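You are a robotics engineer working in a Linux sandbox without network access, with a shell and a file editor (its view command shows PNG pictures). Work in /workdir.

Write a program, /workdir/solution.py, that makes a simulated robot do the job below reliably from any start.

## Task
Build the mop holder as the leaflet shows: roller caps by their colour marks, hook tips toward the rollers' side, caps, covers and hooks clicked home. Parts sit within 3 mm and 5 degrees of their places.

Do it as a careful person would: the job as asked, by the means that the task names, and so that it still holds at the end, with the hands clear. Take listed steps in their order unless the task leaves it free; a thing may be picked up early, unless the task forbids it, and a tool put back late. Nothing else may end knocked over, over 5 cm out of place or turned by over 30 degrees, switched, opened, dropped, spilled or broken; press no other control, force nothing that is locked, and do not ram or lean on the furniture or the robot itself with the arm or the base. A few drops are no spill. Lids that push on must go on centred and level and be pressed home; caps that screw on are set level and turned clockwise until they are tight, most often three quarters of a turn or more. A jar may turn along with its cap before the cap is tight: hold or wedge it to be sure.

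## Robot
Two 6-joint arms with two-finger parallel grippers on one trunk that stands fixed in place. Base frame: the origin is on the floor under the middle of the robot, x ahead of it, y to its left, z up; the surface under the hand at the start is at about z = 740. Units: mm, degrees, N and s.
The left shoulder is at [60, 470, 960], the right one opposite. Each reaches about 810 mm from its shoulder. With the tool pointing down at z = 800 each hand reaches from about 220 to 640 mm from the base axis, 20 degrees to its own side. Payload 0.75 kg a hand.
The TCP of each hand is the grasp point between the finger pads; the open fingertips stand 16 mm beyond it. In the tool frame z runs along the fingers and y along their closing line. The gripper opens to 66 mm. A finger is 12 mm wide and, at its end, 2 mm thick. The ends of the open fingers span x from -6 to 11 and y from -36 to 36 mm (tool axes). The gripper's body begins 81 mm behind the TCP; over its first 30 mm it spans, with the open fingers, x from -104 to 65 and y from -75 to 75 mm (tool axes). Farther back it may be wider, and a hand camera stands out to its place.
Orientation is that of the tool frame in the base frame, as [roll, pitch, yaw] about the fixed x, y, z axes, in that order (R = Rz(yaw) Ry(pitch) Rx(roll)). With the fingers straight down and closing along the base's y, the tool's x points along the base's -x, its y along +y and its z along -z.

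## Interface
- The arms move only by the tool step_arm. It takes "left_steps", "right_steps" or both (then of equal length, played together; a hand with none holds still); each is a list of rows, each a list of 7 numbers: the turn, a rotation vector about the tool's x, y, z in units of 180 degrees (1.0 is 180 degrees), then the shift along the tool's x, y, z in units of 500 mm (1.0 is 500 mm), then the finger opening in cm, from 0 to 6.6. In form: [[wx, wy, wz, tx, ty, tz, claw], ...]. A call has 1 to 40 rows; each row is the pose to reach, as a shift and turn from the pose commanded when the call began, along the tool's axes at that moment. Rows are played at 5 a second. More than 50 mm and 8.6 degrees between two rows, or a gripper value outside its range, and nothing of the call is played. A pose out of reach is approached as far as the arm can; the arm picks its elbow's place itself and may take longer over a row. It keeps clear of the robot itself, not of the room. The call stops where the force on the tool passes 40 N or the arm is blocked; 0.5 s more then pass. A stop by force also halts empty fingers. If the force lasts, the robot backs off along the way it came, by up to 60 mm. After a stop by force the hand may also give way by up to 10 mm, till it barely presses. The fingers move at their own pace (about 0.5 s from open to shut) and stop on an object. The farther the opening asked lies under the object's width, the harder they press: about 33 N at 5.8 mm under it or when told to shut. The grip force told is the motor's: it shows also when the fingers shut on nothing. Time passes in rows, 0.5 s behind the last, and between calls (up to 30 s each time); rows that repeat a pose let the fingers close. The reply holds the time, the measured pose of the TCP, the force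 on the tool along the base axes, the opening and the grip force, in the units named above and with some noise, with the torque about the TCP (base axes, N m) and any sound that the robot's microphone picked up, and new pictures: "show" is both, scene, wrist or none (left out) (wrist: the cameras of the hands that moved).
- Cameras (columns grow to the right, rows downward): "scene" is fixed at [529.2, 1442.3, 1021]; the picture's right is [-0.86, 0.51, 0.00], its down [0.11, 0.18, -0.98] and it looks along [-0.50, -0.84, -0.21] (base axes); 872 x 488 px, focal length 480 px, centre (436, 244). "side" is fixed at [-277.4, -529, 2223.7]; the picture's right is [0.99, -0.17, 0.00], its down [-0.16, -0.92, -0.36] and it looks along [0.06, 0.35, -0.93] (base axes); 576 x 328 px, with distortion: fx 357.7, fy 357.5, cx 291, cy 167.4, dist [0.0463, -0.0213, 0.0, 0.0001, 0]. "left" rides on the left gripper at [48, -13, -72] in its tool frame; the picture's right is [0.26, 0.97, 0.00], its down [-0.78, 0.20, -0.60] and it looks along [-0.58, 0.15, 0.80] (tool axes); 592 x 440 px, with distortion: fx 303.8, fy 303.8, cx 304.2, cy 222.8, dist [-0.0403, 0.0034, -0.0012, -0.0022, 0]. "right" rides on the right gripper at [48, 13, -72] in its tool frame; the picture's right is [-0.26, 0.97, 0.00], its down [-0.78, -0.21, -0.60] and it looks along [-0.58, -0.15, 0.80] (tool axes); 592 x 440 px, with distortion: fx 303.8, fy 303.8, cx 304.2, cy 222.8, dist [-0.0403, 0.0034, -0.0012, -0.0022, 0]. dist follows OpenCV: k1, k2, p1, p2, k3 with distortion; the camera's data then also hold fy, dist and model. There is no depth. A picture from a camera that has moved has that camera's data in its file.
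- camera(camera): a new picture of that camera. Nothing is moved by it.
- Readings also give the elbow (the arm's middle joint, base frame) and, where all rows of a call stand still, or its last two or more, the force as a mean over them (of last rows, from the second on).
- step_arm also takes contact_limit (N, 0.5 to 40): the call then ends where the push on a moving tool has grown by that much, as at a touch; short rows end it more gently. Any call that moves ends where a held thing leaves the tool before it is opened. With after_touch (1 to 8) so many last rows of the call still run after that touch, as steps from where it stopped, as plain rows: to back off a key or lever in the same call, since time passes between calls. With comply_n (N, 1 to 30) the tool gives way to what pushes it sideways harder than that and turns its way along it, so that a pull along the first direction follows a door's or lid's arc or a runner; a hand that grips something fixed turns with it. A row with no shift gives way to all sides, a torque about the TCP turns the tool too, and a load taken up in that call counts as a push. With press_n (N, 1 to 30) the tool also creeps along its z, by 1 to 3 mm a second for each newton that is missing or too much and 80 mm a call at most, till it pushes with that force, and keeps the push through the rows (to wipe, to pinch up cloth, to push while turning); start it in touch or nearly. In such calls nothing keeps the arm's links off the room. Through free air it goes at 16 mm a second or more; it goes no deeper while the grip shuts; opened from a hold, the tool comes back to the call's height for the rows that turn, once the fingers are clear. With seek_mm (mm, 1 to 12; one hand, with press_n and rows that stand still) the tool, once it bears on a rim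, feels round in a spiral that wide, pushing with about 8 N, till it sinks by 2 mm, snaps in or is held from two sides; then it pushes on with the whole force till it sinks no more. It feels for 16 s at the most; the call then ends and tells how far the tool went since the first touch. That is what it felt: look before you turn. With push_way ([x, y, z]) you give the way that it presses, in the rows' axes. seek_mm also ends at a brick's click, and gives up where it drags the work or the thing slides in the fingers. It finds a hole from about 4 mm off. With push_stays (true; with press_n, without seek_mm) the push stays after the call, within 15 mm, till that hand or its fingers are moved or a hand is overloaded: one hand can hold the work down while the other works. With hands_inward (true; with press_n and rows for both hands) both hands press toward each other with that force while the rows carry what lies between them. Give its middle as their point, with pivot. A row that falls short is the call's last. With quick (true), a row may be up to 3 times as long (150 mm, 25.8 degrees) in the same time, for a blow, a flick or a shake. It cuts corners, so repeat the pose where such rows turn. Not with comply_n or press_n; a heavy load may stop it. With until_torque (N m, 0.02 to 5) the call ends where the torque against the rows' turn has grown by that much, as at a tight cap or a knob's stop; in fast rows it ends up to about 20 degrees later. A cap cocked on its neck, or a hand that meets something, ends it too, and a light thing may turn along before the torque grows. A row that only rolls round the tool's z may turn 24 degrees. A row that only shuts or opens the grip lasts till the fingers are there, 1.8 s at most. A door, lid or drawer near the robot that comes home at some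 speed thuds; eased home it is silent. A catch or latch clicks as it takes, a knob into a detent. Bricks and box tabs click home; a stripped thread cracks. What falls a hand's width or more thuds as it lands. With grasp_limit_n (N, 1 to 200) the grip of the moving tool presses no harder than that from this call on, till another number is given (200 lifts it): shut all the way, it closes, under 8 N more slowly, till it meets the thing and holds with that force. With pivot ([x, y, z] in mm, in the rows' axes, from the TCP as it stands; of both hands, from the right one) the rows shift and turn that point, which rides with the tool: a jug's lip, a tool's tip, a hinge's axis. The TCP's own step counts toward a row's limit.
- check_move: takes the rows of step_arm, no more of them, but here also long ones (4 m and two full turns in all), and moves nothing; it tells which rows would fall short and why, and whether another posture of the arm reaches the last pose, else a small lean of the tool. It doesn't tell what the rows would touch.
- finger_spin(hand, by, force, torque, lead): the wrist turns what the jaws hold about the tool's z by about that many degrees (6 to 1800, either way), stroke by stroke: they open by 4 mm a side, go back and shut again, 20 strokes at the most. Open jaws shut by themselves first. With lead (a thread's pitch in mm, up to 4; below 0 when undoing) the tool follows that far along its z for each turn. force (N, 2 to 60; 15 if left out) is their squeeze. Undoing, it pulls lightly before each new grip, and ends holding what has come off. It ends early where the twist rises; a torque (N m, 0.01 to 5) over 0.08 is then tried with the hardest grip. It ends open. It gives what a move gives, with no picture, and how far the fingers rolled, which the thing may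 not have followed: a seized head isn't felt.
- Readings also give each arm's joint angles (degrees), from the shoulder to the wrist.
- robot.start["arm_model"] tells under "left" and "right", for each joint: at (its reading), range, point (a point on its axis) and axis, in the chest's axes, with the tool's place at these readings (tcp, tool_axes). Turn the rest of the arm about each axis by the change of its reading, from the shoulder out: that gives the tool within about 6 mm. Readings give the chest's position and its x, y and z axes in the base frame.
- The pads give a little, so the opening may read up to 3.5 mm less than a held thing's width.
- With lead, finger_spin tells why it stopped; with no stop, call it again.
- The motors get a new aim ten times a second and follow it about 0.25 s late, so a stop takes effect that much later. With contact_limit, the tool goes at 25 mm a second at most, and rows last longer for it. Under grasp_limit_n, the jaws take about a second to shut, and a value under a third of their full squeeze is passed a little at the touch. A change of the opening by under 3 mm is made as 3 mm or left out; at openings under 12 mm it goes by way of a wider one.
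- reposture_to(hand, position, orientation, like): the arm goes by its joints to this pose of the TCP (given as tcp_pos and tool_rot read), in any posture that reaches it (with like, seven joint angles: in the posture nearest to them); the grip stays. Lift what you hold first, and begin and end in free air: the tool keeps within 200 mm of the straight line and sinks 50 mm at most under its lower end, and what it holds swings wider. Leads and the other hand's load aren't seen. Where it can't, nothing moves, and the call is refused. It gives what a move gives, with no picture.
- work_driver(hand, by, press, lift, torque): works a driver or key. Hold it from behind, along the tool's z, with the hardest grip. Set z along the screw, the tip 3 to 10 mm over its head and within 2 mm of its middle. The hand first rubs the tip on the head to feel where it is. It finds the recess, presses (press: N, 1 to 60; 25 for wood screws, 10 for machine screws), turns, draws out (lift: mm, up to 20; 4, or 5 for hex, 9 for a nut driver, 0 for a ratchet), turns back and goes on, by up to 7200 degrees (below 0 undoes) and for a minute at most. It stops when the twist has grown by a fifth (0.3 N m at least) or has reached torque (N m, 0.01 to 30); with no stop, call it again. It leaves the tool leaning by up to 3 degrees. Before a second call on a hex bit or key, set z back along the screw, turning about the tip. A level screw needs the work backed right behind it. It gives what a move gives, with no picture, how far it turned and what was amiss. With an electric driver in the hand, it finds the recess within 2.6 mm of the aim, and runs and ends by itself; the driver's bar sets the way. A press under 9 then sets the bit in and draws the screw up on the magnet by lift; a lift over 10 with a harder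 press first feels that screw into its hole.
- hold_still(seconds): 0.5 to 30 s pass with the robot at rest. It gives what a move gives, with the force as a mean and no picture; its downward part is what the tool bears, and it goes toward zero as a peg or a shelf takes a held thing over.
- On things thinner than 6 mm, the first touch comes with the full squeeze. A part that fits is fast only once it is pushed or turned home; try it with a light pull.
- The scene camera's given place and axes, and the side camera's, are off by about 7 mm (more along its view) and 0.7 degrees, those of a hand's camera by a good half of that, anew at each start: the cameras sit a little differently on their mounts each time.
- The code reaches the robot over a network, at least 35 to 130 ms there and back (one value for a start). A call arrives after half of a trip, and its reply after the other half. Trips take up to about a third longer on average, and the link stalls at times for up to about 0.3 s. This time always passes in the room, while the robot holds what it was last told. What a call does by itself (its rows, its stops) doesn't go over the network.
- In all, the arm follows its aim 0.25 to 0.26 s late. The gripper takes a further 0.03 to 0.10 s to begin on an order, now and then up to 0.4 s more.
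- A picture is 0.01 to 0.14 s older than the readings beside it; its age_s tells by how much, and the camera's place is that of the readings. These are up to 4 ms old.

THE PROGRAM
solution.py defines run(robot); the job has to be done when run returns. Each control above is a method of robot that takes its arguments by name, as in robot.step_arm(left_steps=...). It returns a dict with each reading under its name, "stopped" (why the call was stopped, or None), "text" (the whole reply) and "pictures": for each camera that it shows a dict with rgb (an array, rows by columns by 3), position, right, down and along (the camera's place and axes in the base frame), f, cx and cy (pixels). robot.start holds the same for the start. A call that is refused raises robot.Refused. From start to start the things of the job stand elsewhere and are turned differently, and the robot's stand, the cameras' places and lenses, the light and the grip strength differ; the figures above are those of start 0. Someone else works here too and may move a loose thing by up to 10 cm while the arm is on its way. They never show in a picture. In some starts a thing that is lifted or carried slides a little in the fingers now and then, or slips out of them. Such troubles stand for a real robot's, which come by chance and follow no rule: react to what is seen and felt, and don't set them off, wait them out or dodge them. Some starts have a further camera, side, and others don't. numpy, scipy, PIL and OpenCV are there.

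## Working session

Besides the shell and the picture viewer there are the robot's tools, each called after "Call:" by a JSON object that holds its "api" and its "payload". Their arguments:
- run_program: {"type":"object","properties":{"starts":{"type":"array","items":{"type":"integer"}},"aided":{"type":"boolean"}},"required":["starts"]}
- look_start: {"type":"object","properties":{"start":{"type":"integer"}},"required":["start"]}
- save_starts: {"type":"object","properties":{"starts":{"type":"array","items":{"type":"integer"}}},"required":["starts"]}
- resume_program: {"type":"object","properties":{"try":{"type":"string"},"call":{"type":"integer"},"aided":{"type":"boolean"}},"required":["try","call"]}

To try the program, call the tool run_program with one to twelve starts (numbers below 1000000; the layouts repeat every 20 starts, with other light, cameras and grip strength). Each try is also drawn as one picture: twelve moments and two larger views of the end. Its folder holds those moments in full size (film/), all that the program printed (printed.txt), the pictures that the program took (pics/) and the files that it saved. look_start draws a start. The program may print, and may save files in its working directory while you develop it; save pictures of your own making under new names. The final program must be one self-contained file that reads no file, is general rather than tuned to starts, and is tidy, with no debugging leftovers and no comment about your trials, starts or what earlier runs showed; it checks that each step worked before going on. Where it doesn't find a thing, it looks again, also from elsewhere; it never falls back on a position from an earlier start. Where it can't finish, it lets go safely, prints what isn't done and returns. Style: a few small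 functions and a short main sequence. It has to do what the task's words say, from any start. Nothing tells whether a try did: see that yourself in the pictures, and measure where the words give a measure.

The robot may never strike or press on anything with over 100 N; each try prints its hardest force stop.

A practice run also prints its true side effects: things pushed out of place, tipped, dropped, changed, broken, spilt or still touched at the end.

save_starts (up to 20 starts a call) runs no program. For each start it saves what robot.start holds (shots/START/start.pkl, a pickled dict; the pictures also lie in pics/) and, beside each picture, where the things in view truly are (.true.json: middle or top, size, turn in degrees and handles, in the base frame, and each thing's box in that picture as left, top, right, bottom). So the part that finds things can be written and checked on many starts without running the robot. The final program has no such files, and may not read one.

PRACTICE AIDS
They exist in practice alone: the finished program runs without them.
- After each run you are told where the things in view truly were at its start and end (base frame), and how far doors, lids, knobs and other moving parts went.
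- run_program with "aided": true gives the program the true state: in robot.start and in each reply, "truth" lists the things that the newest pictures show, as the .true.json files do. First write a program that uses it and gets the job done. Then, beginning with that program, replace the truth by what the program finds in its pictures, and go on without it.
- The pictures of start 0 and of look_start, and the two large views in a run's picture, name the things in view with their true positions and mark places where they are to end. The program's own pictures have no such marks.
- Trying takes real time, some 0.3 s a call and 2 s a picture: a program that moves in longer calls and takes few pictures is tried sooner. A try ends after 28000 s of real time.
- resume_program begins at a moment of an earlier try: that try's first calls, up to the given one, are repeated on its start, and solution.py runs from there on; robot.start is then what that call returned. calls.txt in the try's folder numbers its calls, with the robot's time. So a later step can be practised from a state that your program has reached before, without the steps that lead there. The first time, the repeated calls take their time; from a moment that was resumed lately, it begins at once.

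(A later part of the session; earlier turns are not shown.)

```bash
cd /workdir && cut -c1-230 runs/018_start3/log.txt | grep -v "sees" | head -300
```

```text
   0 left mount 0.98 [ 51.2 -13.6 -74.9]
   1 right mount 0.98 [ 51.5  15.1 -76. ]
   5 right plate 328 0.94 [490.8 -90.1  64.1]
   7 right plate 330 0.98 [493.7 -88.6  64.5]
   9 right plate 443 0.87 [493.9 -88.   65. ]
  11 right plate 294 0.90 [494.1 -87.6  65. ]
  15 left plate 343 0.96 [491.5 -84.6  65.3]
  17 left plate 465 0.95 [490.8 -83.9  65.4]
  19 left plate 284 0.94 [490.6 -83.5  65.5]
  21 left plate 453 0.93 [490.5 -83.4  65.5]
  24 left tray [442.1 265.6] 0.7
  27 right tray [ 446.2 -438.8] -6.6
  48 left holds 9.3
  53 right holds 9.5
  73 left plate 470 0.97 [375.  -85.1  91.6] wanted [378.3 -83.2  90.3]
  76 right plate 197 0.93 [375.7 -85.3  91.6] wanted [378.3 -83.2  90.3]
  76 level [57.5 24. ] right cost 1.6 from [ 540.6 -507.6  743.7] to [350.  -28.5 752. ] FINAL lean 5.0 5.0 yaw 0.0 91.6 t 0.1
  86    pick [-0.9 -1.5 -1.1] width 10.8 moved [ 0.3  0.2 -0.9]
  89    in hand 34 1.00 [-0.6  0.   0.2  0.   0.4  0. ]
  89    plate 177 0.96 [ 0.8  0.8  0.6 -0.1 -0.1 -0. ] [ 0.2  0.2  0.2  0.  -0.  -0. ]
  92    settled True 2 [-0.4  0.2  8. ] q [ 55.4  44.8  74.9   4.3  56.5 -36.6]
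  93       lower [-0.5 -0.1  6.4] [1.4, 1.3, 1.8]
  94       lower [-0.8 -0.5  3.7] [-3.5, -4.6, 1.2]
  95       lower [0.2 0.2 2.4] [-4.3, -4.2, 2.7]
  96       lower [-0.3 -0.2  1.3] [0.7, 1.6, 1.2]
  97       lower [0.7 0.  0.2] [-2.6, -3.8, 1.0]
  98       push 4 [0.8 0.3 0.2] [4.6, 6.9, 12.0]
 103    RESULT level - 0.2 68 0.97 [ 0.1 -0.2 -0.1 -0.   0.  -0.4]
 103 roller [-140.   12.] left cost 20.8 from [391.2 266.8 743.4] to [294.   0. 740.]  lean 5.1 5.0 yaw -30.0 -60.0 t 1.6
 111    pick [0.4 0.6 0.4] width 26.8 moved [ 1.5 -0.8 -0.4]
 114    in hand 60 0.88 [-0.4  0.3  0.3 -0.1 -0.6 -0. ]
 116    down [ 0.3 -0.2 -1.1]
 120 roller [-140.   12.] right cost 0.6 from [293.8  -0.  739.2] to [ 367.5 -226.   752. ] FINAL lean 4.9 5.0 yaw 60.0 46.5 t 1.4
 127    pick [-0.8  0.3  0.7] width 26.8 moved [-0.9  0.3  0.9]
 130    in hand 58 0.87 [ 0.1 -0.4  0.2  0.1 -0.5  0. ]
 130    plate 178 0.72 [-0.2 -0.1  0.1 -0.   0.   0.1] [-0.1 -0.   0.1 -0.   0.   0. ]
 133    settled True 2 [-0.1 -0.4 37.2] q [ 37.8  20.5 112.6   1.5  43.1  -7.7]
 134       lower [-0.7 -1.  35.2] [-2.5, -1.4, 2.0]
 135       lower [-0.7 -1.4 33.3] [-2.3, -0.9, 1.0]
 136       lower [ 1.9  1.1 32.3] [-0.5, 0.2, 1.7]
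 137       lower [ 2.5  1.6 31.9] [1.0, 0.9, 2.3]
 138       lower [ 1.4  0.6 31.2] [-0.5, -0.9, 0.6]
 139       lower [ 1.2  0.9 30. ] [0.2, -0.5, 1.4]
 140       lower [ 0.9  0.6 28.8] [0.1, -0.1, 2.0]
 141       lower [ 1.5  0.6 23.5] [1.1, 0.9, 2.6]
 142       lower [ 1.9  2.2 19.2] [1.6, 0.5, 3.1]
 143       lower [ 1.4  1.1 14.1] [0.5, 0.8, 2.7]
 144       lower [0.7 0.6 8.8] [0.1, 0.1, 2.3]
 145       lower [-0.4 -0.3  3.5] [-0.6, 1.5, 2.3]
 146       lower [-0.2 -0.5 -1. ] [0.5, 0.2, 2.0]
 147       push 4 [ 0.  -0.5 -1.5] [1.0, -0.1, 15.3]
 152    RESULT roller - -1.5 64 0.83 [-0.3 -0.3 -0.4  0.  -0.1 -0. ]
 152 roller [-90.  12.] left cost 20.6 from [428.7 214.1 742.9] to [294.   0. 740.]  lean 5.0 5.0 yaw -30.0 -60.0 t 1.3
 162    pick [-0.4 -0.9 -0.5] width 26.2 moved [-0.   0.2  0.1]
 165    in hand 56 0.85 [ 0.2  0.2  0.2 -0.  -0.1 -0. ]
 166    down [-0.6 -0.6 -0.1]
 170 roller [-90.  12.] right cost 0.4 from [292.9   0.1 739.1] to [ 365.8 -176.9  752. ] FINAL lean 5.0 5.0 yaw 60.0 46.4 t 1.1
 177    pick [-0.3  0.4  0.8] width 26.2 moved [-0.6  0.1  0.8]
 180    in hand 60 0.92 [-0.2 -0.2  0.   0.  -0.2 -0. ]
 180    plate 252 0.78 [ 0.1  0.3  0.2 -0.   0.   0. ] [ 0.   0.1  0.1 -0.   0.   0. ]
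 185    settled True 4 [-0.3  0.4 37.7] q [ 43.4  24.9 104.9   1.1  46.3  -1.6]
 186       lower [ 0.6  0.3 36.4] [-0.1, 1.3, 2.1]
 187       lower [ 0.2  0.3 34.2] [0.2, 0.7, 2.9]
 188       lower [-0.4  0.7 32.1] [1.0, 0.2, 3.5]
 189       lower [ 0.2 -0.  29.9] [-0.6, 0.9, 2.3]
 190       lower [ 0.9  1.1 29. ] [-0.1, 0.6, 2.3]
 191       lower [ 1.6  0.7 24.7] [1.5, 0.2, 1.1]
 192       lower [ 0.1 -0.2 19.3] [-0.5, 0.2, 2.7]
 193       lower [ 0.1  0.  13.3] [0.6, 1.3, 2.2]
 194       lower [0.7 0.  7.6] [0.5, -0.3, 0.9]
 195       lower [0.6 0.  0.9] [0.1, 1.4, 1.8]
 196       lower [ 0.6  0.  -0.5] [1.2, 0.2, 1.1]
 197       push 4 [ 0.3 -0.4 -1.4] [1.8, 3.1, 10.3]
 202    RESULT roller - -1.4 59 0.77 [-0.2 -0.1 -0.8  0.  -0.   0. ]
 202 roller [-25.  12.] left cost 13.2 from [420.8 322.9 742.3] to [ 363.7 -112.4  752. ] FINAL lean 30.1 30.0 yaw 75.0 -58.6 t 0.4
 209    pick [-0.5 -0.7  0.4] width 26.4 moved [-1.7  0.4  0.6]
 212    in hand 68 1.00 [-0.4  0.2  0.3 -0.1  0.8  0. ]
 212    plate 169 0.99 [-0.1 -0.   0.1  0.   0.1 -0.2] [-0.   0.   0.1  0.   0.  -0. ]
 214    settled True 1 [-0.3  0.2 36.8] q [-63.1  51.1  61.8   3.1  35.4  -4.9]
 215       lower [-0.1  0.9 34.2] [-1.7, 2.9, 1.1]
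 216       lower [ 0.5 -0.7 32.9] [0.6, -1.7, 1.2]
 217       lower [-0.   0.7 30. ] [-3.2, 8.5, 1.4]
 218       lower [ 0.8  1.1 28.3] [-0.8, -0.1, 1.9]
 219       lower [ 1.8 -1.9 26.3] [-1.5, 2.9, 1.7]
 220       lower [ 0.5  0.2 22.3] [0.9, -2.6, 6.2]
 221       lower [ 0.7 -0.5 18.7] [-3.1, 4.7, 2.3]
 222       lower [ 0.8 -0.3 12.8] [-2.2, 3.3, 2.7]
 223       lower [1.  0.1 6.5] [-3.8, 7.4, 2.2]
 224       lower [-0.5  1.6 -1.1] [-1.0, 1.9, 3.5]
 225       push 4 [-0.2  1.1 -1.2] [1.3, -2.3, 12.5]
 230    RESULT roller - -1.2 77 0.81 [-0.   0.1 -0.9 -0.1 -0.  -0.1]
 230 roller [25. 12.] left cost 7.2 from [309.9 209.7 743.5] to [361.7 -60.5 752. ] FINAL lean 19.9 20.0 yaw 15.0 -58.9 t 0.3
 237    pick [ 0.4 -0.  -0.6] width 26.4 moved [ 0.5 -0.4 -0.4]
 240    in hand 57 0.84 [-1.4  0.3  0.5 -0.   0.3  0. ]
 240    plate 288 0.97 [0.3 0.1 0.1 0.  0.  0. ] [0.1 0.  0.  0.  0.  0. ]
 246    settled False 5 [ 0.1  1.9 35.8] q [-60.5  47.6  65.3   0.4  46.5  -0.7]
 247       lower [ 1.4 -1.  36.3] [-0.7, 0.5, 1.9]
 248       lower [-0.1 -0.6 34.3] [-1.5, 3.9, 1.2]
 249       lower [ 0.6  0.4 33.4] [-0.7, 1.7, 1.5]
 250       lower [ 0.1  0.1 31.1] [-2.2, 3.7, 0.7]
 251       lower [ 0.3 -0.7 29.9] [-1.5, 1.4, 2.5]
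 252       lower [ 1.  -1.7 29.8] [0.0, -0.9, 1.5]
 253       lower [-0.5  0.6 26.1] [-2.7, 2.9, 1.5]
 254       lower [ 2.3 -1.6 23.1] [0.9, -1.3, 0.9]
 255       lower [ 1.4 -2.5 22.2] [0.2, 0.3, 6.8]
 256       lower [ 1.4 -2.5 21.9] [-0.1, -3.1, 11.8]
 257       lower [-0.1  0.  16.4] [2.5, -3.7, 2.2]
 258       lower [-0.1 -1.1 11. ] [-4.5, 6.5, 0.6]
 259       lower [ 0.3 -0.2  6.8] [1.3, -1.9, 2.4]
 260       lower [-0.4  0.4 -0.4] [0.1, 1.5, 2.4]
 261       push 4 [-0.5  0.  -1.3] [-1.5, 1.7, 7.7]
 266    RESULT roller - -1.3 64 0.71 [ 0.   0.1 -0.5 -0.   0.   0. ]
 266 roller [90. 12.] left cost 3.2 from [332.5 265.8 744. ] to [359.5   5.1 752. ] FINAL lean 5.0 5.0 yaw -30.0 -73.8 t 0.2
 272    pick [ 0.6  0.5 -0.5] width 26.8 moved [ 0.4 -0.7 -1. ]
 275    in hand 49 0.72 [ 0.1  0.3  0.1 -0.1 -0.2  0. ]
 275    plate 255 0.96 [ 0.1  0.  -0.   0.   0.   0. ] [ 0.  0. -0.  0.  0.  0.]
 278    settled True 2 [ 0.1  0.2 36.7] q [-56.6  46.5  65.   -2.5  63.1  19.8]
 279       lower [-0.5  0.3 37.4] [-1.5, 2.4, 1.4]
 280       lower [ 0.5  1.1 36.6] [-0.8, 1.3, 2.5]
 281       lower [ 0.2  1.3 34.7] [-4.4, 7.9, 0.2]
 282       lower [ 0.5  0.8 33.2] [0.7, -2.4, 1.7]
 283       lower [ 0.8 -0.4 32.2] [-4.5, 6.9, 0.6]
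 284       lower [-0.7  0.9 28.4] [1.0, -3.2, 1.3]
 285       lower [-0.   0.3 24.2] [0.5, -1.0, 1.6]
 286       lower [ 0.7 -0.5 17.5] [-3.9, 6.6, 1.0]
 287       lower [ 0.1 -0.2 11.6] [0.1, -0.8, 1.0]
 288       lower [ 0.1 -0.1  5.4] [-1.1, 0.2, 2.2]
 289       lower [-0.1  0.3 -0.5] [-1.1, 1.9, 1.5]
 290       push 4 [ 0.6 -0.1 -1.7] [1.9, -3.1, 12.7]
 295    RESULT roller - -1.7 40 0.51 [ 0.  -0.1  0.2  0.   0.   0. ]
 295 roller [140.  12.] left cost 0.4 from [332.4 315.4 742.8] to [359.2  55.1 752. ] FINAL lean 0.0 0.0 yaw -30.0 -43.8 t 0.1
 302    pick [ 0.8  0.2 -0.4] width 26.8 moved [-1.2  0.4  0.6]
 305    in hand 58 0.87 [-0.1  0.3  0.5 -0.1 -1.1  0. ]
 305    plate 179 0.72 [ 0.4  0.5  0.1  0.  -0.   0. ] [ 0.2  0.2  0.1 -0.  -0.   0. ]
 306    settled True 0 [ 0.   0.4 39.3] q [-54.   42.1  72.7  -1.   65.6  -8.2]
 307       lower [ 0.3  0.8 36.7] [0.7, -2.4, 1.4]
 308       lower [ 0.9 -0.3 35.7] [-3.7, 5.4, 0.8]
 309       lower [-0.1 -0.  33.9] [0.7, -1.0, 2.2]
 310       lower [-0.1  0.8 33.4] [-5.3, 6.2, 0.3]
 311       lower [ 1.2 -1.1 33.2] [-0.3, 1.1, 1.3]
 312       push 4 [-1.7  1.7 28.1] [0.9, -1.4, 2.5]
 317    RESULT roller - 28.1 41 0.65 [ 0.   0.1 -2.1 -0.   0.  -0. ]
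 317 red [-140.   12.] left cost 22.8 from [498.5 328.8 743.3] to [294.   0. 740.]  lean -0.0 0.0 yaw -75.0 -60.0 t 0.5
 324    pick [ 0.8  0.2 -0.7] width 20.5 moved [ 0.6  0.5 -0.1]
 327    in hand 43 0.98 [-0.   0.2  1.3 -0.1 -0.8 -0. ]
 328    down [ 0.5 -0.1 -0.4]
 332 red [-140.   12.] right cost 0.8 from [294.2   0.3 738.6] to [ 364.1 -223.7  776.2] FINAL lean 5.0 5.0 yaw 75.0 46.4 t 0.4
 340    pick [ 0.8 -0.2 -0.3] width 20.9 moved [-0.5  0.2  0.4]
 343    in hand 38 0.93 [ 0.2 -0.1  0.3  0.   0.2 -0. ]
 343    plate 216 0.66 [ 0.1  0.1  0.  -0.   0.   0. ] [ 0.  0.  0. -0.  0.  0.]
 349    settled False 5 [ 1.3  0.2 13.2] q [ 38.3  20.9 113.7   1.7  40.7  -7.2]
 350       lower [ 0.3  0.1 11.6] [0.4, 0.5, 1.8]
 351       lower [ 0.  -0.1 10.5] [-2.9, -1.6, 2.4]
 352       lower [0.9 0.6 8.8] [-2.8, -2.1, 2.2]
 353       lower [-0.1 -0.2  6.7] [0.7, -0.4, 1.9]
 354       lower [-0.5 -0.1  6. ] [0.1, 1.4, 4.4]
 355       lower [0.2 0.5 4.9] [0.3, 0.4, 2.3]
 356       lower [ 0.2  0.  -0.1] [0.4, 1.3, 2.3]
 357       push 4 [-0.4 -0.6 -0.8] [-1.0, -0.6, 8.4]
 358       push 9 [-0.4 -0.6 -1. ] [2.5, 2.7, 14.5]
 359    heard snap
 359       push 14 [-0.7 -1.2 -1.9] [0.9, 1.5, 19.3]
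 364    RESULT red clicked -1.9 57 1.00 [-0.   0.1 -0.3 -0.   0.   0.1]
 364 red [-90.  12.] left cost 42.1 from [571.8 332.4 744.1] to [294.   0. 740.]  lean -0.0 0.0 yaw -45.0 -45.0 t 0.3
 373    pick [2.  0.7 3.7] width 0.0 moved [ 1.2 -1.1 -1.1]
 376 red [-90.  12.] left cost 54.4 from [574.2 330.8 743.3] to [294.   0. 740.]  lean 5.0 5.0 yaw -105.0 -60.0 t 0.3
 383    pick [ 2.2 -0.5  3.7] width 0.0 moved [ 0.4 -0.3 -0.2]
 386 red [-90.  12.] left cost 43.1 from [575.5 330.2 743.1] to [294.   0. 740.]  lean 10.0 10.0 yaw -90.0 -60.0 t 0.3
 394    pick [-2.8  0.4 -1.4] width 23.6 moved [ 0.1 -0.1 -0.3]
 397 red [-90.  12.] left cost 51.5 from [571.  331.4 742.6] to [294.   0. 740.]  lean 15.0 15.0 yaw 45.0 -60.0 t 0.3
 404    pick [ 2.5 -0.3  4.4] width 0.0 moved [-0.9 -0.2  0.5]
 407 red [-90.  12.] left cost 49.7 from [571.7 330.9 743. ] to [294.   0. 740.]  lean 10.0 10.0 yaw 45.0 -60.0 t 0.3
 414    pick [ 2.1 -0.8  3.7] width 0.0 moved [0.2 0.4 0.1]
 417 red [-90.  12.] left cost 54.6 from [572.9 330.9 743.2] to [294.   0. 740.]  lean 10.0 10.0 yaw 45.0 -60.0 t 0.3
 425    pick [ 1.  -1.2  3.7] width 0.0 moved [ 0.  -0.1  0.2]
 428 red [-90.  12.] left cost 50.9 from [574.1 329.9 743.6] to [294.   0. 740.]  lean 5.0 5.0 yaw 30.0 -60.0 t 0.3
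 436    pick [2.  0.1 3.3] width 20.9 moved [ 0.2  0.3 -0.3]
 439    in hand 48 1.00 [-1.3  0.1  1.4 -0.  -1.   0. ]
 440    down [ 0.2  0.4 -0.6]
 444 red [-90.  12.] right cost 0.6 from [293.1   1.9 738.6] to [ 361.8 -175.6  776.2] FINAL lean 5.0 5.0 yaw 75.0 46.3 t 0.1
 453    pick [-0.9  0.3 -0.1] width 20.7 moved [-0.5  0.6  0.8]
 456    in hand 43 1.00 [-0.8 -0.1 -0.3  0.   0.1 -0. ]
 456    plate 293 0.73 [ 0.2  0.   0.1 -0.1  0.  -0.1] [ 0.1  0.   0.1 -0.   0.  -0. ]
 462    settled False 5 [-0.5  0.1 13.2] q [ 43.9  24.9 105.8   1.1  45.   -0.9]
 463       lower [-0.6  0.4 11.7] [0.1, 0.3, 1.8]
 464       lower [-0.1 -0.6  9.9] [-1.5, -0.7, 1.6]
 465       lower [-0.   0.3  7.7] [0.3, -0.4, 2.6]
 466       lower [1.4 1.3 6.2] [1.1, 0.0, 1.0]
 467       lower [0.3 0.6 4.9] [-0.3, 0.3, 1.6]
 468       lower [0.8 0.4 1.7] [-0.5, 0.9, 3.7]
 469       lower [ 0.8  0.5 -0.1] [-3.7, -3.4, 1.7]
 470       push 4 [ 0.8  0.6 -0.8] [1.0, 1.4, 12.4]
 471       push 9 [ 0.5  0.5 -1. ] [0.5, 1.4, 17.0]
 472    heard snap
 472       push 14 [ 0.3  0.1 -1.8] [5.1, 4.1, 21.7]
 477    RESULT red clicked -1.8 57 1.00 [-0.1 -0.  -0.2 -0.   0.   0. ]
 477 blue [-25.  12.] left cost 14.3 from [564.7 218.6 743.4] to [ 359.9 -110.4  776.2] FINAL lean 25.0 25.0 yaw -0.0 -73.8 t 0.2
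 481    not there
 481 blue [-25.  12.] left cost 14.8 from [570.4 212.1 742.6] to [ 359.9 -110.4  776.2] FINAL lean 25.0 25.0 yaw -15.0 -73.8 t 0.2
 488    pick [0.4 0.7 0.6] width 20.9 moved [ 0.2 -0.1  0. ]
 491    in hand 46 1.00 [-0.5  0.3  1.1  0.   2.5 -0. ]
 491    plate 171 0.85 [-0.3  0.2  0.2 -0.   0.  -0. ] [-0.1  0.1  0.2 -0.   0.  -0. ]
 492    settled True 0 [-0.2  0.  12.9] q [-60.8  53.8  55.5  -9.2  43.8  19.9]
 493       lower [ 0.5 -0.1 12.3] [4.8, -8.4, -1.7]
 494       lower [-0.3  0.7 10.1] [0.1, 0.2, 1.5]
 495       lower [-0.4  0.7  8.4] [-3.8, 7.1, 1.7]
 496       lower [ 0.7 -0.7  7. ] [-0.9, 1.1, 1.8]
 497       lower [ 1.6 -0.1  6. ] [0.5, -0.6, 2.8]
 498       lower [ 1.3 -0.3  5.8] [-0.8, 2.2, 1.6]
 499       lower [ 0.5 -0.5  5.4] [-2.2, 5.6, 1.7]
 500       push 4 [ 0.3 -0.2  5.1] [1.8, -1.4, 7.0]
 501    heard snap
 501       push 9 [-0.8  3.  -1.9] [1.2, -2.0, 12.5]
 506    RESULT blue clicked -1.9 67 1.00 [-0.  -0.1 -1.1 -0.  -0.   0.1]
 506 blue [25. 12.] left cost 3.9 from [472.  218.  743.6] to [357.1 -56.8 776.2] FINAL lean 15.0 15.0 yaw -30.0 -58.8 t 0.1
 513    pick [ 0.6 -0.2  0.2] width 20.9 moved [-0.6 -4.  -1.2]
 516    in hand 47 1.00 [-0.1  0.1  0.6  0.   0.1 -0. ]
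 516    plate 302 0.87 [ 0.2 -0.1 -0.1  0.   0.   0. ] [ 0.1 -0.1 -0.1  0.   0.   0. ]
 517    settled True 0 [-0.3 -0.1 13.8] q [-60.5  50.1  59.8  -0.6  53.8   0.2]
 518       lower [-0.8  0.1 11.6] [1.0, -1.1, 1.6]
 519       lower [-1.4 -0.3  9.8] [-0.5, -0.5, 1.6]
 520       lower [-0.3  0.3  7.7] [-1.0, 1.8, 2.0]
 521       lower [-0.2  0.2  6.2] [-0.6, 1.4, 2.4]
 522       lower [-0.   0.4  5.6] [-2.6, 3.6, 1.9]
 523       lower [ 0.1 -1.2  5.3] [1.2, -1.0, 5.1]
 524       lower [ 0.1 -0.8  4.4] [-1.3, 1.4, 2.1]
 525       lower [ 0.  -0.3 -0.6] [-1.7, 3.4, 2.4]
 526       push 4 [ 0.5 -1.  -0.8] [1.6, -1.7, 12.6]
 527       push 9 [ 0.6 -0.9 -0.9] [2.1, -4.3, 17.3]
 528       push 14 [ 0.5 -0.7 -1. ] [0.4, -0.9, 21.9]
 529    heard snap
 529       push 19 [ 0.3 -0.5 -1.9] [4.9, -8.2, 27.7]
 534    RESULT blue clicked -1.9 63 1.00 [ 0.   0.1 -0.8 -0.  -0.  -0. ]
 534 green [90. 12.] left cost 3.9 from [473.6 264.4 741.7] to [356.1   8.4 776.2] FINAL lean 5.0 5.0 yaw -30.0 -118.9 t 0.2
 541    pick [0.5 0.3 0.6] width 20.9 moved [-0.6 -0.3  0.3]
 544    in hand 47 1.00 [-0.3  0.1  0.2  0.  -0.4 -0. ]
 544    plate 283 0.89 [-0.1  0.3  0.1  0.   0.   0. ] [-0.   0.1  0.1  0.   0.   0. ]
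 550    settled False 5 [ 0.2  0.4 12.2] q [-55.8  47.4  64.   -5.7  65.8  67. ]
 551       lower [ 0.6 -1.1 11.4] [-4.2, 6.2, 1.2]
 552       lower [-0.4 -0.   9.7] [5.8, -8.2, -1.8]
 553       lower [ 0.7 -0.5  9.1] [5.0, -8.5, -1.4]
 554       lower [0.1 0.6 5.6] [-3.2, 4.0, 0.9]
 555       lower [ 0.5 -0.6  4.4] [1.8, -1.2, 1.6]
 556       lower [ 0.4 -0.5  1.3] [-0.6, 0.0, 2.8]
 557       lower [ 0.6  0.1 -0.6] [-1.6, 2.6, 3.5]
 558       push 4 [ 0.5  0.1 -0.9] [4.7, -6.1, 12.0]
 559       push 9 [ 0.2  0.2 -1. ] [1.7, -3.0, 15.8]
 560    heard snap
 560       push 14 [-0.4  0.4 -2. ] [2.9, -4.2, 18.4]
 565    RESULT green clicked -2.0 57 1.00 [-0.   0.  -1.9 -0.   0.   0. ]
 565 green [140.  12.] left cost 0.8 from [559.8 259.4 743.6] to [354.9  58.9 776.2] FINAL lean 5.0 5.0 yaw -15.0 -58.9 t 0.1
 573    pick [-1.2 -1.8 -0.4] width 20.7 moved [ 1.  -0.2 -1.3]
 576    in hand 44 1.00 [-0.8  0.2  0.  -0.  -0.2 -0. ]
 576    plate 157 0.64 [ 0.1  0.2  0.  -0.  -0.   0. ] [ 0.   0.1  0.  -0.  -0.   0. ]
 582    settled False 5 [-0.  -0.3 13.6] q [-54.   37.5  82.6  -1.6  54.2   7.2]
 583       lower [-0.   0.1 12.2] [1.6, -0.7, 1.4]
 584       lower [ 0.6 -0.7 11.2] [-2.9, 4.6, 1.4]
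 585       lower [ 0.1 -0.2  9.6] [-0.2, 1.1, 1.5]
 586       lower [0.4 1.  7.8] [-3.1, 5.7, 0.9]
 587       lower [ 0.3 -0.5  6.6] [0.1, 0.2, 1.8]
 588       lower [-0.1 -0.1  5.2] [-0.3, 0.0, 2.8]
 589       lower [-0.1 -0.4  4.3] [0.8, -0.2, 2.1]
 590       lower [ 0.  -0.4  0.8] [0.1, -0.1, 1.2]
 591       lower [-0.1 -0.1 -0.3] [0.7, -0.4, 1.6]
 592       push 4 [ 0.1 -0.4 -0.8] [0.7, -0.2, 11.1]
 593       push 9 [ 0.3 -0.4 -1.1] [2.5, -4.0, 16.6]
 594    heard snap
 594       push 14 [-0.2  0.4 -2. ] [4.6, -6.2, 22.9]
 599    RESULT green clicked -2.0 57 1.00 [-0.   0.1 -0.9 -0.  -0.   0. ]
 599 hook [-172.5  -28. ] right cost 37.5 from [ 360.7 -464.3  755.2] to [ 465.  -307.   743.1]  lean -30.0 42.0 yaw -16.2 -60.0 t 1.5
 608    pick [ 0.4  0.  -0.6] width 21.3 moved [-0.3 -0.9 -0.2]
 611    in hand 101 0.93 [ 0.7  0.4 -0.1 -0.   0.9 -0. ]
 612    down [-0.5 -0.6  0.3]
 616 hook [-172.5  -28. ] right cost 1.0 from [ 466.1 -308.7  740.7] to [ 400.4 -252.   752. ] FINAL lean -5.1 -5.0 yaw 27.0 1.1 t 1.2
 618    not there
 618 hook [-172.5  -28. ] right cost 2.1 from [ 466.8 -311.6  739.9] to [ 400.4 -252.   752. ] FINAL lean -5.0 -5.0 yaw 40.0 91.1 t 1.2
 620    not there
 620 hook [-172.5  -28. ] right cost 1.0 from [ 466.8 -310.9  739.5] to [ 400.4 -252.   752. ] FINAL lean -5.0 -5.0 yaw 25.8 1.1 t 1.2
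 627    pick [0.5 0.3 1. ] width 21.3 moved [ 1.4  0.6 -0.2]
 630    in hand 22 0.59 [-1.9 -0.1 -0.4  0.  -0.2 -0. ]
 630    in hand 28 0.78 [-2.4 -0.2  2.3 -0.  -8.1 -0. ]
 630    plate 188 0.90 [-0.2  0.  -0.2  0.1  0.   0.1] [-0.   0.  -0.1  0.1  0.   0. ]
 631    settled True 0 [ 0.4 -0.2 15.9] q [29.  33.7 95.5  7.7 63.6 25.7]
 632       lower [ 0.5  0.4 13.4] [1.5, 1.2, 2.8]
 633       lower [ 0.5  0.2 10.6] [0.7, 0.8, 1.0]
 634       lower [-0.6 -0.6  7.8] [-1.9, -1.2, 3.0]
 635       lower [-0.5 -0.5  7.7] [-4.8, -3.7, 6.4]
 636       lower [-0.5 -0.5  7.7] [-4.8, -3.6, 8.8]
 637       push 4 [-0.4 -0.5  7.7] [-0.7, -0.9, 11.2]
 638       push 9 [-0.4 -0.5  7.6] [3.5, 1.0, 18.5]
 639       push 14 [-0.4 -0.6  7.6] [2.0, 2.0, 21.4]
 640       push 19 [-0.6 -0.4  7.3] [5.4, 2.4, 26.8]
 641       push 24 [-1.5 -0.4  6.1] [2.9, 2.9, 27.8]
 646    RESULT hook - 6.1 19 0.32 [ 0.  -0.3  8.5  0.  -0.   0.1]
 646 hook [-57.5 -28. ] right cost 38.0 from [ 411.5 -481.   754.7] to [ 466.  -307.   743.1]  lean -30.1 42.0 yaw 27.1 -90.0 t 1.1
 652    pick [ 0.3 -0.3  0. ] width 21.3 moved [-0.3 -0.2  0.5]
 655    in hand 103 0.96 [ 0.2  0.5 -0.  -0.   1.1  0. ]
 657    down [ 0.2  0.2 -0.6]
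 661 hook [-57.5 -28. ] right cost 38.1 from [ 368.8 -393.   754.1] to [ 392.  -400.   747.1]  lean 41.9 -30.0 yaw -96.3 90.0 t 1.0
 664    not there
```

View /workdir/runs/018_start2/film.png

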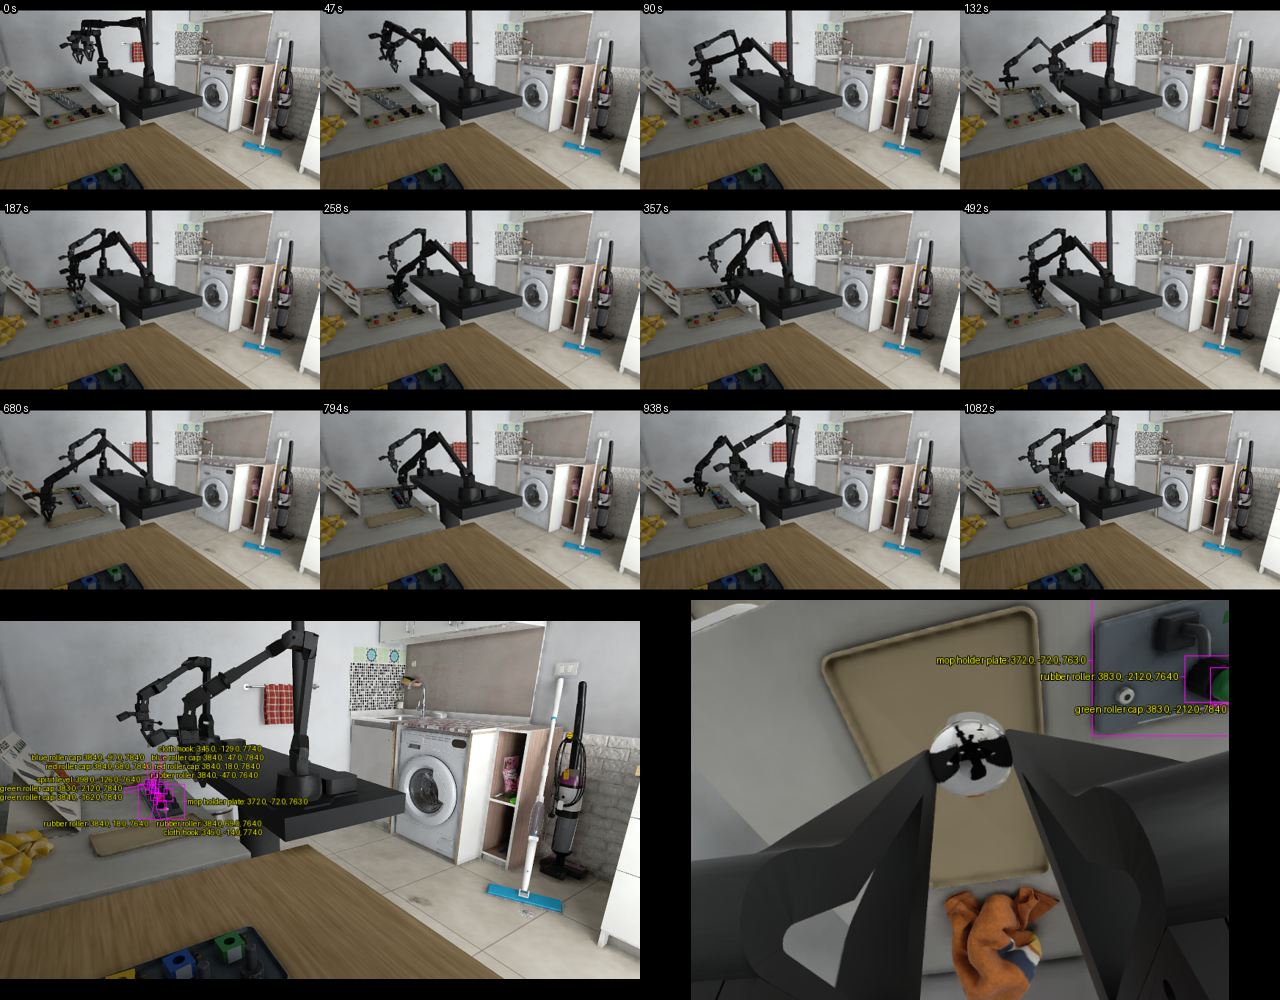

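```bash
cd /workdir && cat > lg.sh <<'E'
#!/bin/bash
# condensed log: lg.sh RUN [from] [to]
awk -v a=${2:-0} -v b=${3:-99999} '$1>=a && $1<=b' runs/$1/log.txt | cut -c1-${W:-200}
E
chmod +x lg.sh; ./lg.sh 018_start3 600 | grep -v "lower\|push"; echo; ./lg.sh 018_start2 | grep -v "lower\|push\|sees\|plate\|heard\|settled\|down"
```

```text
 603    sees ho_(368,-467)93/97 ho_(369,-385)91/90 ho_(418,-477)95/76 co(480,-482)93/88
 608    pick [ 0.4  0.  -0.6] width 21.3 moved [-0.3 -0.9 -0.2]
 611    in hand 101 0.93 [ 0.7  0.4 -0.1 -0.   0.9 -0. ]
 612    down [-0.5 -0.6  0.3]
 616    sees ho(466,-308)90/56 co(395,-315)61/91
 616 hook [-172.5  -28. ] right cost 1.0 from [ 466.1 -308.7  740.7] to [ 400.4 -252.   752. ] FINAL lean -5.1 -5.0 yaw 27.0 1.1 t 1.2
 618    sees ho(466,-311)63/87 ho_(434,-367)81/79 co(513,-423)87/89
 618    not there
 618 hook [-172.5  -28. ] right cost 2.1 from [ 466.8 -311.6  739.9] to [ 400.4 -252.   752. ] FINAL lean -5.0 -5.0 yaw 40.0 91.1 t 1.2
 620    sees ho(466,-310)86/90 co(514,-423)87/88
 620    not there
 620 hook [-172.5  -28. ] right cost 1.0 from [ 466.8 -310.9  739.5] to [ 400.4 -252.   752. ] FINAL lean -5.0 -5.0 yaw 25.8 1.1 t 1.2
 622    sees ho(468,-310)78/89 ho_(434,-367)79/82 co(514,-423)86/89
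 627    pick [0.5 0.3 1. ] width 21.3 moved [ 1.4  0.6 -0.2]
 630    in hand 22 0.59 [-1.9 -0.1 -0.4  0.  -0.2 -0. ]
 630    in hand 28 0.78 [-2.4 -0.2  2.3 -0.  -8.1 -0. ]
 630    plate 188 0.90 [-0.2  0.  -0.2  0.1  0.   0.1] [-0.   0.  -0.1  0.1  0.   0. ]
 631    settled True 0 [ 0.4 -0.2 15.9] q [29.  33.7 95.5  7.7 63.6 25.7]
 646    RESULT hook - 6.1 19 0.32 [ 0.  -0.3  8.5  0.  -0.   0.1]
 646 hook [-57.5 -28. ] right cost 38.0 from [ 411.5 -481.   754.7] to [ 466.  -307.   743.1]  lean -30.1 42.0 yaw 27.1 -90.0 t 1.1
 648    sees ho_(418,-477)96/94 co(479,-483)95/92 co(513,-424)91/88
 652    pick [ 0.3 -0.3  0. ] width 21.3 moved [-0.3 -0.2  0.5]
 655    in hand 103 0.96 [ 0.2  0.5 -0.  -0.   1.1  0. ]
 657    down [ 0.2  0.2 -0.6]
 661    sees ho_(465,-302)78/71
 661 hook [-57.5 -28. ] right cost 38.1 from [ 368.8 -393.   754.1] to [ 392.  -400.   747.1]  lean 41.9 -30.0 yaw -96.3 90.0 t 1.0
 664    sees ho_(370,-382)82/81
 664    not there
 664 hook [-57.5 -28. ] right cost 38.2 from [ 465.8 -294.2  749.6] to [ 466.  -307.   743.1]  lean -30.0 42.0 yaw -91.7 120.0 t 1.1
 666    sees ho_(435,-367)73/93 ho(464,-306)96/95 co(514,-422)90/91
 666    not there
 666 hook [-57.5 -28. ] right cost 1.9 from [ 464.6 -307.   739.4] to [ 398.3 -137.6  752. ] FINAL lean -10.0 -10.0 yaw -2.5 1.3 t 0.8
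 668    sees ho(465,-307)77/93 ho_(434,-367)77/88
 673    pick [ 0.3 -0.1 -0.2] width 21.3 moved [ 1.3 -0.3  0.7]
 676    in hand 24 0.59 [-0.6 -0.2  0.  -0.  -2.  -0. ]
 676    in hand 28 0.53 [  0.1  -0.2   0.8  -0.  -10.4  -0.1]
 676    plate 408 0.78 [ 0.7  0.3 -0.3  0.1  0.1 -0.1] [ 0.3  0.1 -0.2  0.1  0.  -0. ]

   0 left mount 0.98 [ 44.9  -9.5 -69.4]
   1 right mount 0.99 [ 46.2  10.5 -70.9]
  24 left tray [448.3 278.1] 6.5
  27 right tray [ 446.6 -432.3] -2.8
  47 left holds 9.5
  52 right holds 9.4
  71 level [57.5 24. ] right cost 3.3 from [ 533.5 -502.1  743.9] to [ 404.2 -136.6  752. ] FINAL lean -10.0 -10.0 yaw 85.6 90.4 t 0.1
  79    pick [-0.4  0.1  1.1] width 10.8 moved [ 1.8 -0.8 -1.3]
  82    in hand 45 1.00 [ 0.4  0.2 -0.3  0.1  1.2  0.1]
  99    RESULT level - 4.6 56 0.74 [-0.2  0.3 12.9  0.  -0.  -0.6]
  99 roller [-140.   12.] left cost 0.4 from [398.7 274.2 743.6] to [391.8  60.7 752. ] FINAL lean 5.1 5.0 yaw -30.0 -44.4 t 0.7
 106    pick [-0.2 -0.6  0.4] width 26.6 moved [ 0.4 -1.3  0. ]
 109    in hand 67 0.88 [ 0.3  0.1  0.4  0.  -0.9 -0. ]
 121    RESULT roller - 25.6 56 0.81 [ 0.   0.  -0.5  0.   0.   0. ]
 121 roller [-90.  12.] left cost 1.3 from [403.6 223.9 743.5] to [390.2  12.5 752. ] FINAL lean 10.0 10.0 yaw -30.0 -59.0 t 0.5
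 129    pick [-0.9 -0.3 -0.5] width 26.6 moved [ 0.8 -0.7 -0.3]
 132    in hand 68 0.89 [-0.3  0.1  0.1 -0.   0.2  0. ]
 155    RESULT roller - -1.5 61 0.69 [-0.1  0.2 -0.8 -0.  -0.  -0. ]
 155 roller [-25.  12.] left cost 8.0 from [393.6 322.9 743.5] to [390.8 -51.3 752. ] FINAL lean 25.1 25.0 yaw 60.0 -59.0 t 0.4
 161    pick [ 0.8 -0.5  1.1] width 26.6 moved [ 1.4  1.1 -0.4]
 164    in hand 78 1.00 [-0.6  0.2  0.5 -0.1  1.4  0. ]
 187    RESULT roller - -0.8 92 0.89 [ 0.   0.2 -0.2  0.   0.   0.1]
 187 roller [25. 12.] left cost 13.0 from [339.3 267.7 743.8] to [ 390.7 -100.8  752. ] FINAL lean 30.0 30.0 yaw 75.0 -59.1 t 0.3
 194    pick [-0.5  0.4 -1.2] width 26.5 moved [ 1.6  0.3 -0.4]
 197    in hand 64 0.84 [-1.4  0.2  0.7 -0.   1.2 -0. ]
 218    RESULT roller - -0.8 71 0.80 [-0.1 -0.  -0.4 -0.  -0.1 -0.1]
 218 roller [90. 12.] left cost 20.8 from [317.8 313.5 743.3] to [295.   0. 740.]  lean 0.0 0.0 yaw -30.0 -60.0 t 0.5
 223    pick [ 0.3 -0.6  1. ] width 26.8 moved [-0.6 -1.6  0.3]
 226    in hand 64 0.86 [ 0.1  0.   0.2  0.1 -1.3  0. ]
 231 roller [90. 12.] right cost 0.4 from [295.2   0.6 739. ] to [ 391.5 -165.1  752. ] FINAL lean 5.0 5.0 yaw 60.0 46.0 t 0.4
 235    not there
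 235 roller [90. 12.] left cost 26.5 from [323.9 199.5 743.7] to [295.   0. 740.]  lean 5.0 5.0 yaw -75.0 -60.0 t 0.3
 242    pick [-0.5  0.5  0.7] width 26.5 moved [-0.4 -0.1  0.3]
 245    in hand 64 0.89 [-0.6  0.2  0.6 -0.1 -0.9  0. ]
 250 roller [90. 12.] right cost 0.4 from [295.9  -1.9 739.1] to [ 391.5 -165.1  752. ] FINAL lean 5.0 5.0 yaw 60.0 46.0 t 0.1
 257    pick [-0.4 -0.3 -0.1] width 26.3 moved [-1.1 -0.2  0.1]
 260    in hand 57 0.79 [ 0.5 -0.   1.5  0.  -1.5 -0. ]
 279    RESULT roller - -0.7 28 0.34 [ 0.2  0.2  5.4 -0.   0.1  0. ]
 279 no move for roller 0
 297 roller [140.  12.] right cost 6.1 from [298.6  78.1 739.9] to [ 393.  -214.7  752. ] FINAL lean 20.0 20.0 yaw 75.0 90.9 t 0.1
 302    pick [ 0.6 -0.2  0.3] width 26.8 moved [-2.1 -0.  -0.8]
 305    in hand 59 0.80 [-0.6 -0.2  0.9  0.1  0.4 -0. ]
 324    RESULT roller - -1.2 80 0.86 [ 0.  -0.  -1.3 -0.   0.  -0. ]
 324 red [-140.   12.] left cost 0.3 from [473.4 332.3 743.8] to [388.1  63.4 776.2] FINAL lean 0.0 0.0 yaw -15.0 -44.3 t 0.2
 332    pick [ 0.2  0.6 -0.5] width 20.5 moved [-0.5 -0.8 -0.7]
 335    in hand 51 1.00 [-0.1  0.   0.9 -0.  -0.5 -0. ]
 354    RESULT red clicked -1.6 59 1.00 [-0.2 -0.1 -1.   0.  -0.   0. ]
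 354 red [-90.  12.] left cost 1.0 from [549.4 322.5 743.3] to [389.7  13.5 776.2] FINAL lean 10.0 10.0 yaw -15.0 -59.6 t 0.1
 360    pick [-0.2  0.2 -0.3] width 20.9 moved [ 1.2 -0.5 -0.6]
 363    in hand 51 1.00 [-0.9  0.   1.4 -0.  -0.2  0. ]
 378    RESULT red clicked -2.0 64 1.00 [-0.1 -0.2 -0.6  0.   0.   0. ]
 378 blue [-25.  12.] left cost 6.4 from [543.8 237.3 742. ] to [390.  -51.  776.2] FINAL lean 15.0 15.0 yaw -30.0 -59.6 t 0.2
 384    pick [ 0.2 -0.2 -0.3] width 21.1 moved [-0.5  0.6  0.1]
 387    in hand 52 1.00 [-0.2  0.1  0.8 -0.  -0.  -0. ]
 407    RESULT blue clicked -2.2 66 1.00 [ 0.1 -0.1 -1.3  0.   0.   0. ]
 407 blue [25. 12.] left cost 21.7 from [441.3 242.5 742.1] to [389.3 -99.3 776.2] FINAL lean 20.0 20.0 yaw 15.0 -59.7 t 0.1
 413    pick [ 0.5 -0.5  0.4] width 21.1 moved [0.5 1.  0.4]
 416    in hand 52 1.00 [-0.4  0.1  1.1 -0.   0.9  0. ]
 429    RESULT blue clicked -1.5 69 1.00 [-0.1  0.  -0.9  0.   0.  -0. ]
 429 green [90. 12.] left cost 20.8 from [478.6 282.5 742.8] to [295.   0. 740.]  lean -0.0 0.0 yaw -15.0 -60.0 t 0.6
 437    pick [ 0.8 -0.9  0.2] width 20.5 moved [-0.8 -0.4 -0.4]
 440    in hand 54 1.00 [-0.9  0.1  0.9  0.  -0.6  0. ]
 445 green [90. 12.] right cost 0.4 from [295.8  -3.7 738.2] to [ 389.5 -163.1  776.2] FINAL lean 5.0 5.0 yaw 60.0 45.5 t 0.4
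 453    pick [-0.3 -0.9 -0.8] width 20.9 moved [-0.9 -0.5 -0.2]
 456    in hand 47 1.00 [-0.4 -0.   0.5  0.   0.  -0. ]
 475    RESULT green clicked -2.9 60 1.00 [-0.1  0.1 -2.4  0.  -0.  -0. ]
 475 green [140.  12.] left cost 21.5 from [579.6 275.8 743.8] to [295.   0. 740.]  lean 10.0 10.0 yaw -15.0 -60.0 t 0.3
 485    pick [-0.6  0.5 -1. ] width 20.5 moved [ 1.1 -0.2 -2.1]
 488    in hand 50 1.00 [-0.8  0.2  0.9  0.  -0.5 -0. ]
 493 green [140.  12.] right cost 0.6 from [295.3   0.7 737.7] to [ 390.4 -212.4  776.2] FINAL lean 5.0 5.0 yaw 60.0 45.5 t 0.1
 500    pick [-0.5  0.7  0.5] width 20.9 moved [-1.3 -0.3  0.4]
 503    in hand 50 1.00 [-1.   0.   0.5  0.  -0.1 -0. ]
 521    RESULT green clicked -2.1 60 1.00 [-0.1 -0.  -2.1  0.  -0.   0. ]
 521 hook [-172.5  -28. ] right cost 42.5 from [ 389.  -380.2  754.8] to [295.    0.  744.4]  lean 42.0 -22.0 yaw 102.1 -60.0 t 1.6
 527    pick [-0.1  0.4 -1.1] width 21.2 moved [ 0.3 -2.8  0.7]
 530    in hand 75 0.99 [ 0.7  0.3  0.4 -0.2  0.7 -0.1]
 537 hook [-172.5  -28. ] left cost 1.7 from [297.2  -2.4 740.3] to [345.9  98.4 752. ] FINAL lean 0.0 0.0 yaw -64.3 -89.4 t 1.2
 545    pick [ 0.3 -0.3  0.1] width 21.2 moved [ 1.1 -0.2  0.3]
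 548    in hand 57 0.71 [ 0.2 -0.3  0.  -0.1  0.2 -0.1]
 566    RESULT hook clicked 0.2 34 0.42 [ 0.   0.   0.5 -0.  -0.   0. ]
 566 hook [-57.5 -28. ] right cost 38.9 from [ 319.  -404.5  754.7] to [ 468.  -301.   743.1]  lean -30.0 42.0 yaw 23.2 120.0 t 1.2
 573    pick [ 0.  -0.3  0.7] width 21.2 moved [ 0.4 -0.  -0.4]
 576    in hand 115 0.93 [ 1.   0.  -0.3 -0.   1.3  0.2]
 581 hook [-57.5 -28. ] right cost 48.7 from [ 409.6 -447.   754.6] to [ 398.  -398.   747.1]  lean -30.0 42.0 yaw -147.8 120.0 t 0.8
 591    pick [-0.3 -0.1 -0.5] width 21.4 moved [ 1.3  2.5 -0. ]
 595    in hand 124 1.00 [ 0.5  0.3 -1.2  0.   1.7  0. ]
 600 hook [-57.5 -28. ] right cost 46.7 from [ 369.8 -441.5  755.4] to [ 470.  -247.   743.1]  lean -30.1 42.0 yaw -146.2 120.0 t 0.4
 607    pick [-0.3  0.5 -0.3] width 21.2 moved [ 0.6 -0.1 -0. ]
 611    in hand 111 0.91 [ 0.4  0.1 -0.6  0.1  1.5 -0.1]
 618 hook [-57.5 -28. ] right cost 3.0 from [ 476.8 -250.1  740.9] to [346.6 -14.8 752. ] FINAL lean 5.1 5.0 yaw 22.3 0.6 t 0.1
 626    pick [-0.5 -0.2  0.3] width 21.2 moved [-1.2  2.  -0.5]
 629    in hand 84 0.81 [0.1 0.5 0.8 0.1 0.1 0. ]
 645    RESULT hook clicked 0.2 21 0.24 [  0.2  -0.3 -12.9   0.    0.   -0.1]
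 645 hook [ 57.5 -28. ] right cost 1.6 from [ 468.7 -298.8  739.5] to [ 347.6 -129.6  752. ] FINAL lean -9.7 -10.0 yaw 30.1 0.5 t 0.2
 651    pick [-0.1  0.4  0.2] width 21.2 moved [ 0.9 -0.2 -2. ]
 654    in hand 56 0.63 [-0.2 -0.3 -0.2 -0.1 -1.2  0.1]
 672    RESULT hook clicked -2.0 45 0.56 [-0.1  0.5  1.   0.   0.   0.1]
 672 hook [172.5 -28. ] right cost 1.4 from [ 400.8 -394.1  744.3] to [ 344.7 -245.   752. ] FINAL lean -10.0 -10.0 yaw 31.5 0.1 t 0.1
 680    pick [-0.9 -0.5  0. ] width 21.4 moved [-1.7 -1.3 -2.6]
 683    in hand 71 0.78 [-1.5 -0.5 -0.9 -0.4 -2.   0. ]
 700    RESULT hook clicked -1.6 53 0.66 [ 0.   0.4 -0.3  0.   0.  -0.3]
 700 cover [-205.   12.] right cost 23.4 from [ 518.2 -430.3  744. ] to [384.2 132.1 752. ] FINAL lean 30.0 30.0 yaw 75.0 59.7 t 0.2
 708    pick [-0.5  0.1 -0.5] width 26.8 moved [ 0.4 -0.6 -1.2]
 711    in hand 35 0.66 [ 0.3  0.2 -0.5  0.1 -3.5 -0.1]
 730    RESULT cover clicked 0.0 68 0.93 [ 0.2  0.1  0.4 -0.   0.   0. ]
 730 cover [205.  12.] right cost 0.3 from [ 457.  -407.4  743.9] to [ 378.4 -277.9  752. ] FINAL lean 0.1 0.0 yaw 15.0 29.2 t 0.1
 736    pick [-0.5 -0.3  1.2] width 26.8 moved [-0.5  0.3  0.4]
 739    in hand 60 1.00 [ 0.2  0.1  0.6 -0.2  1.6 -0. ]
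```

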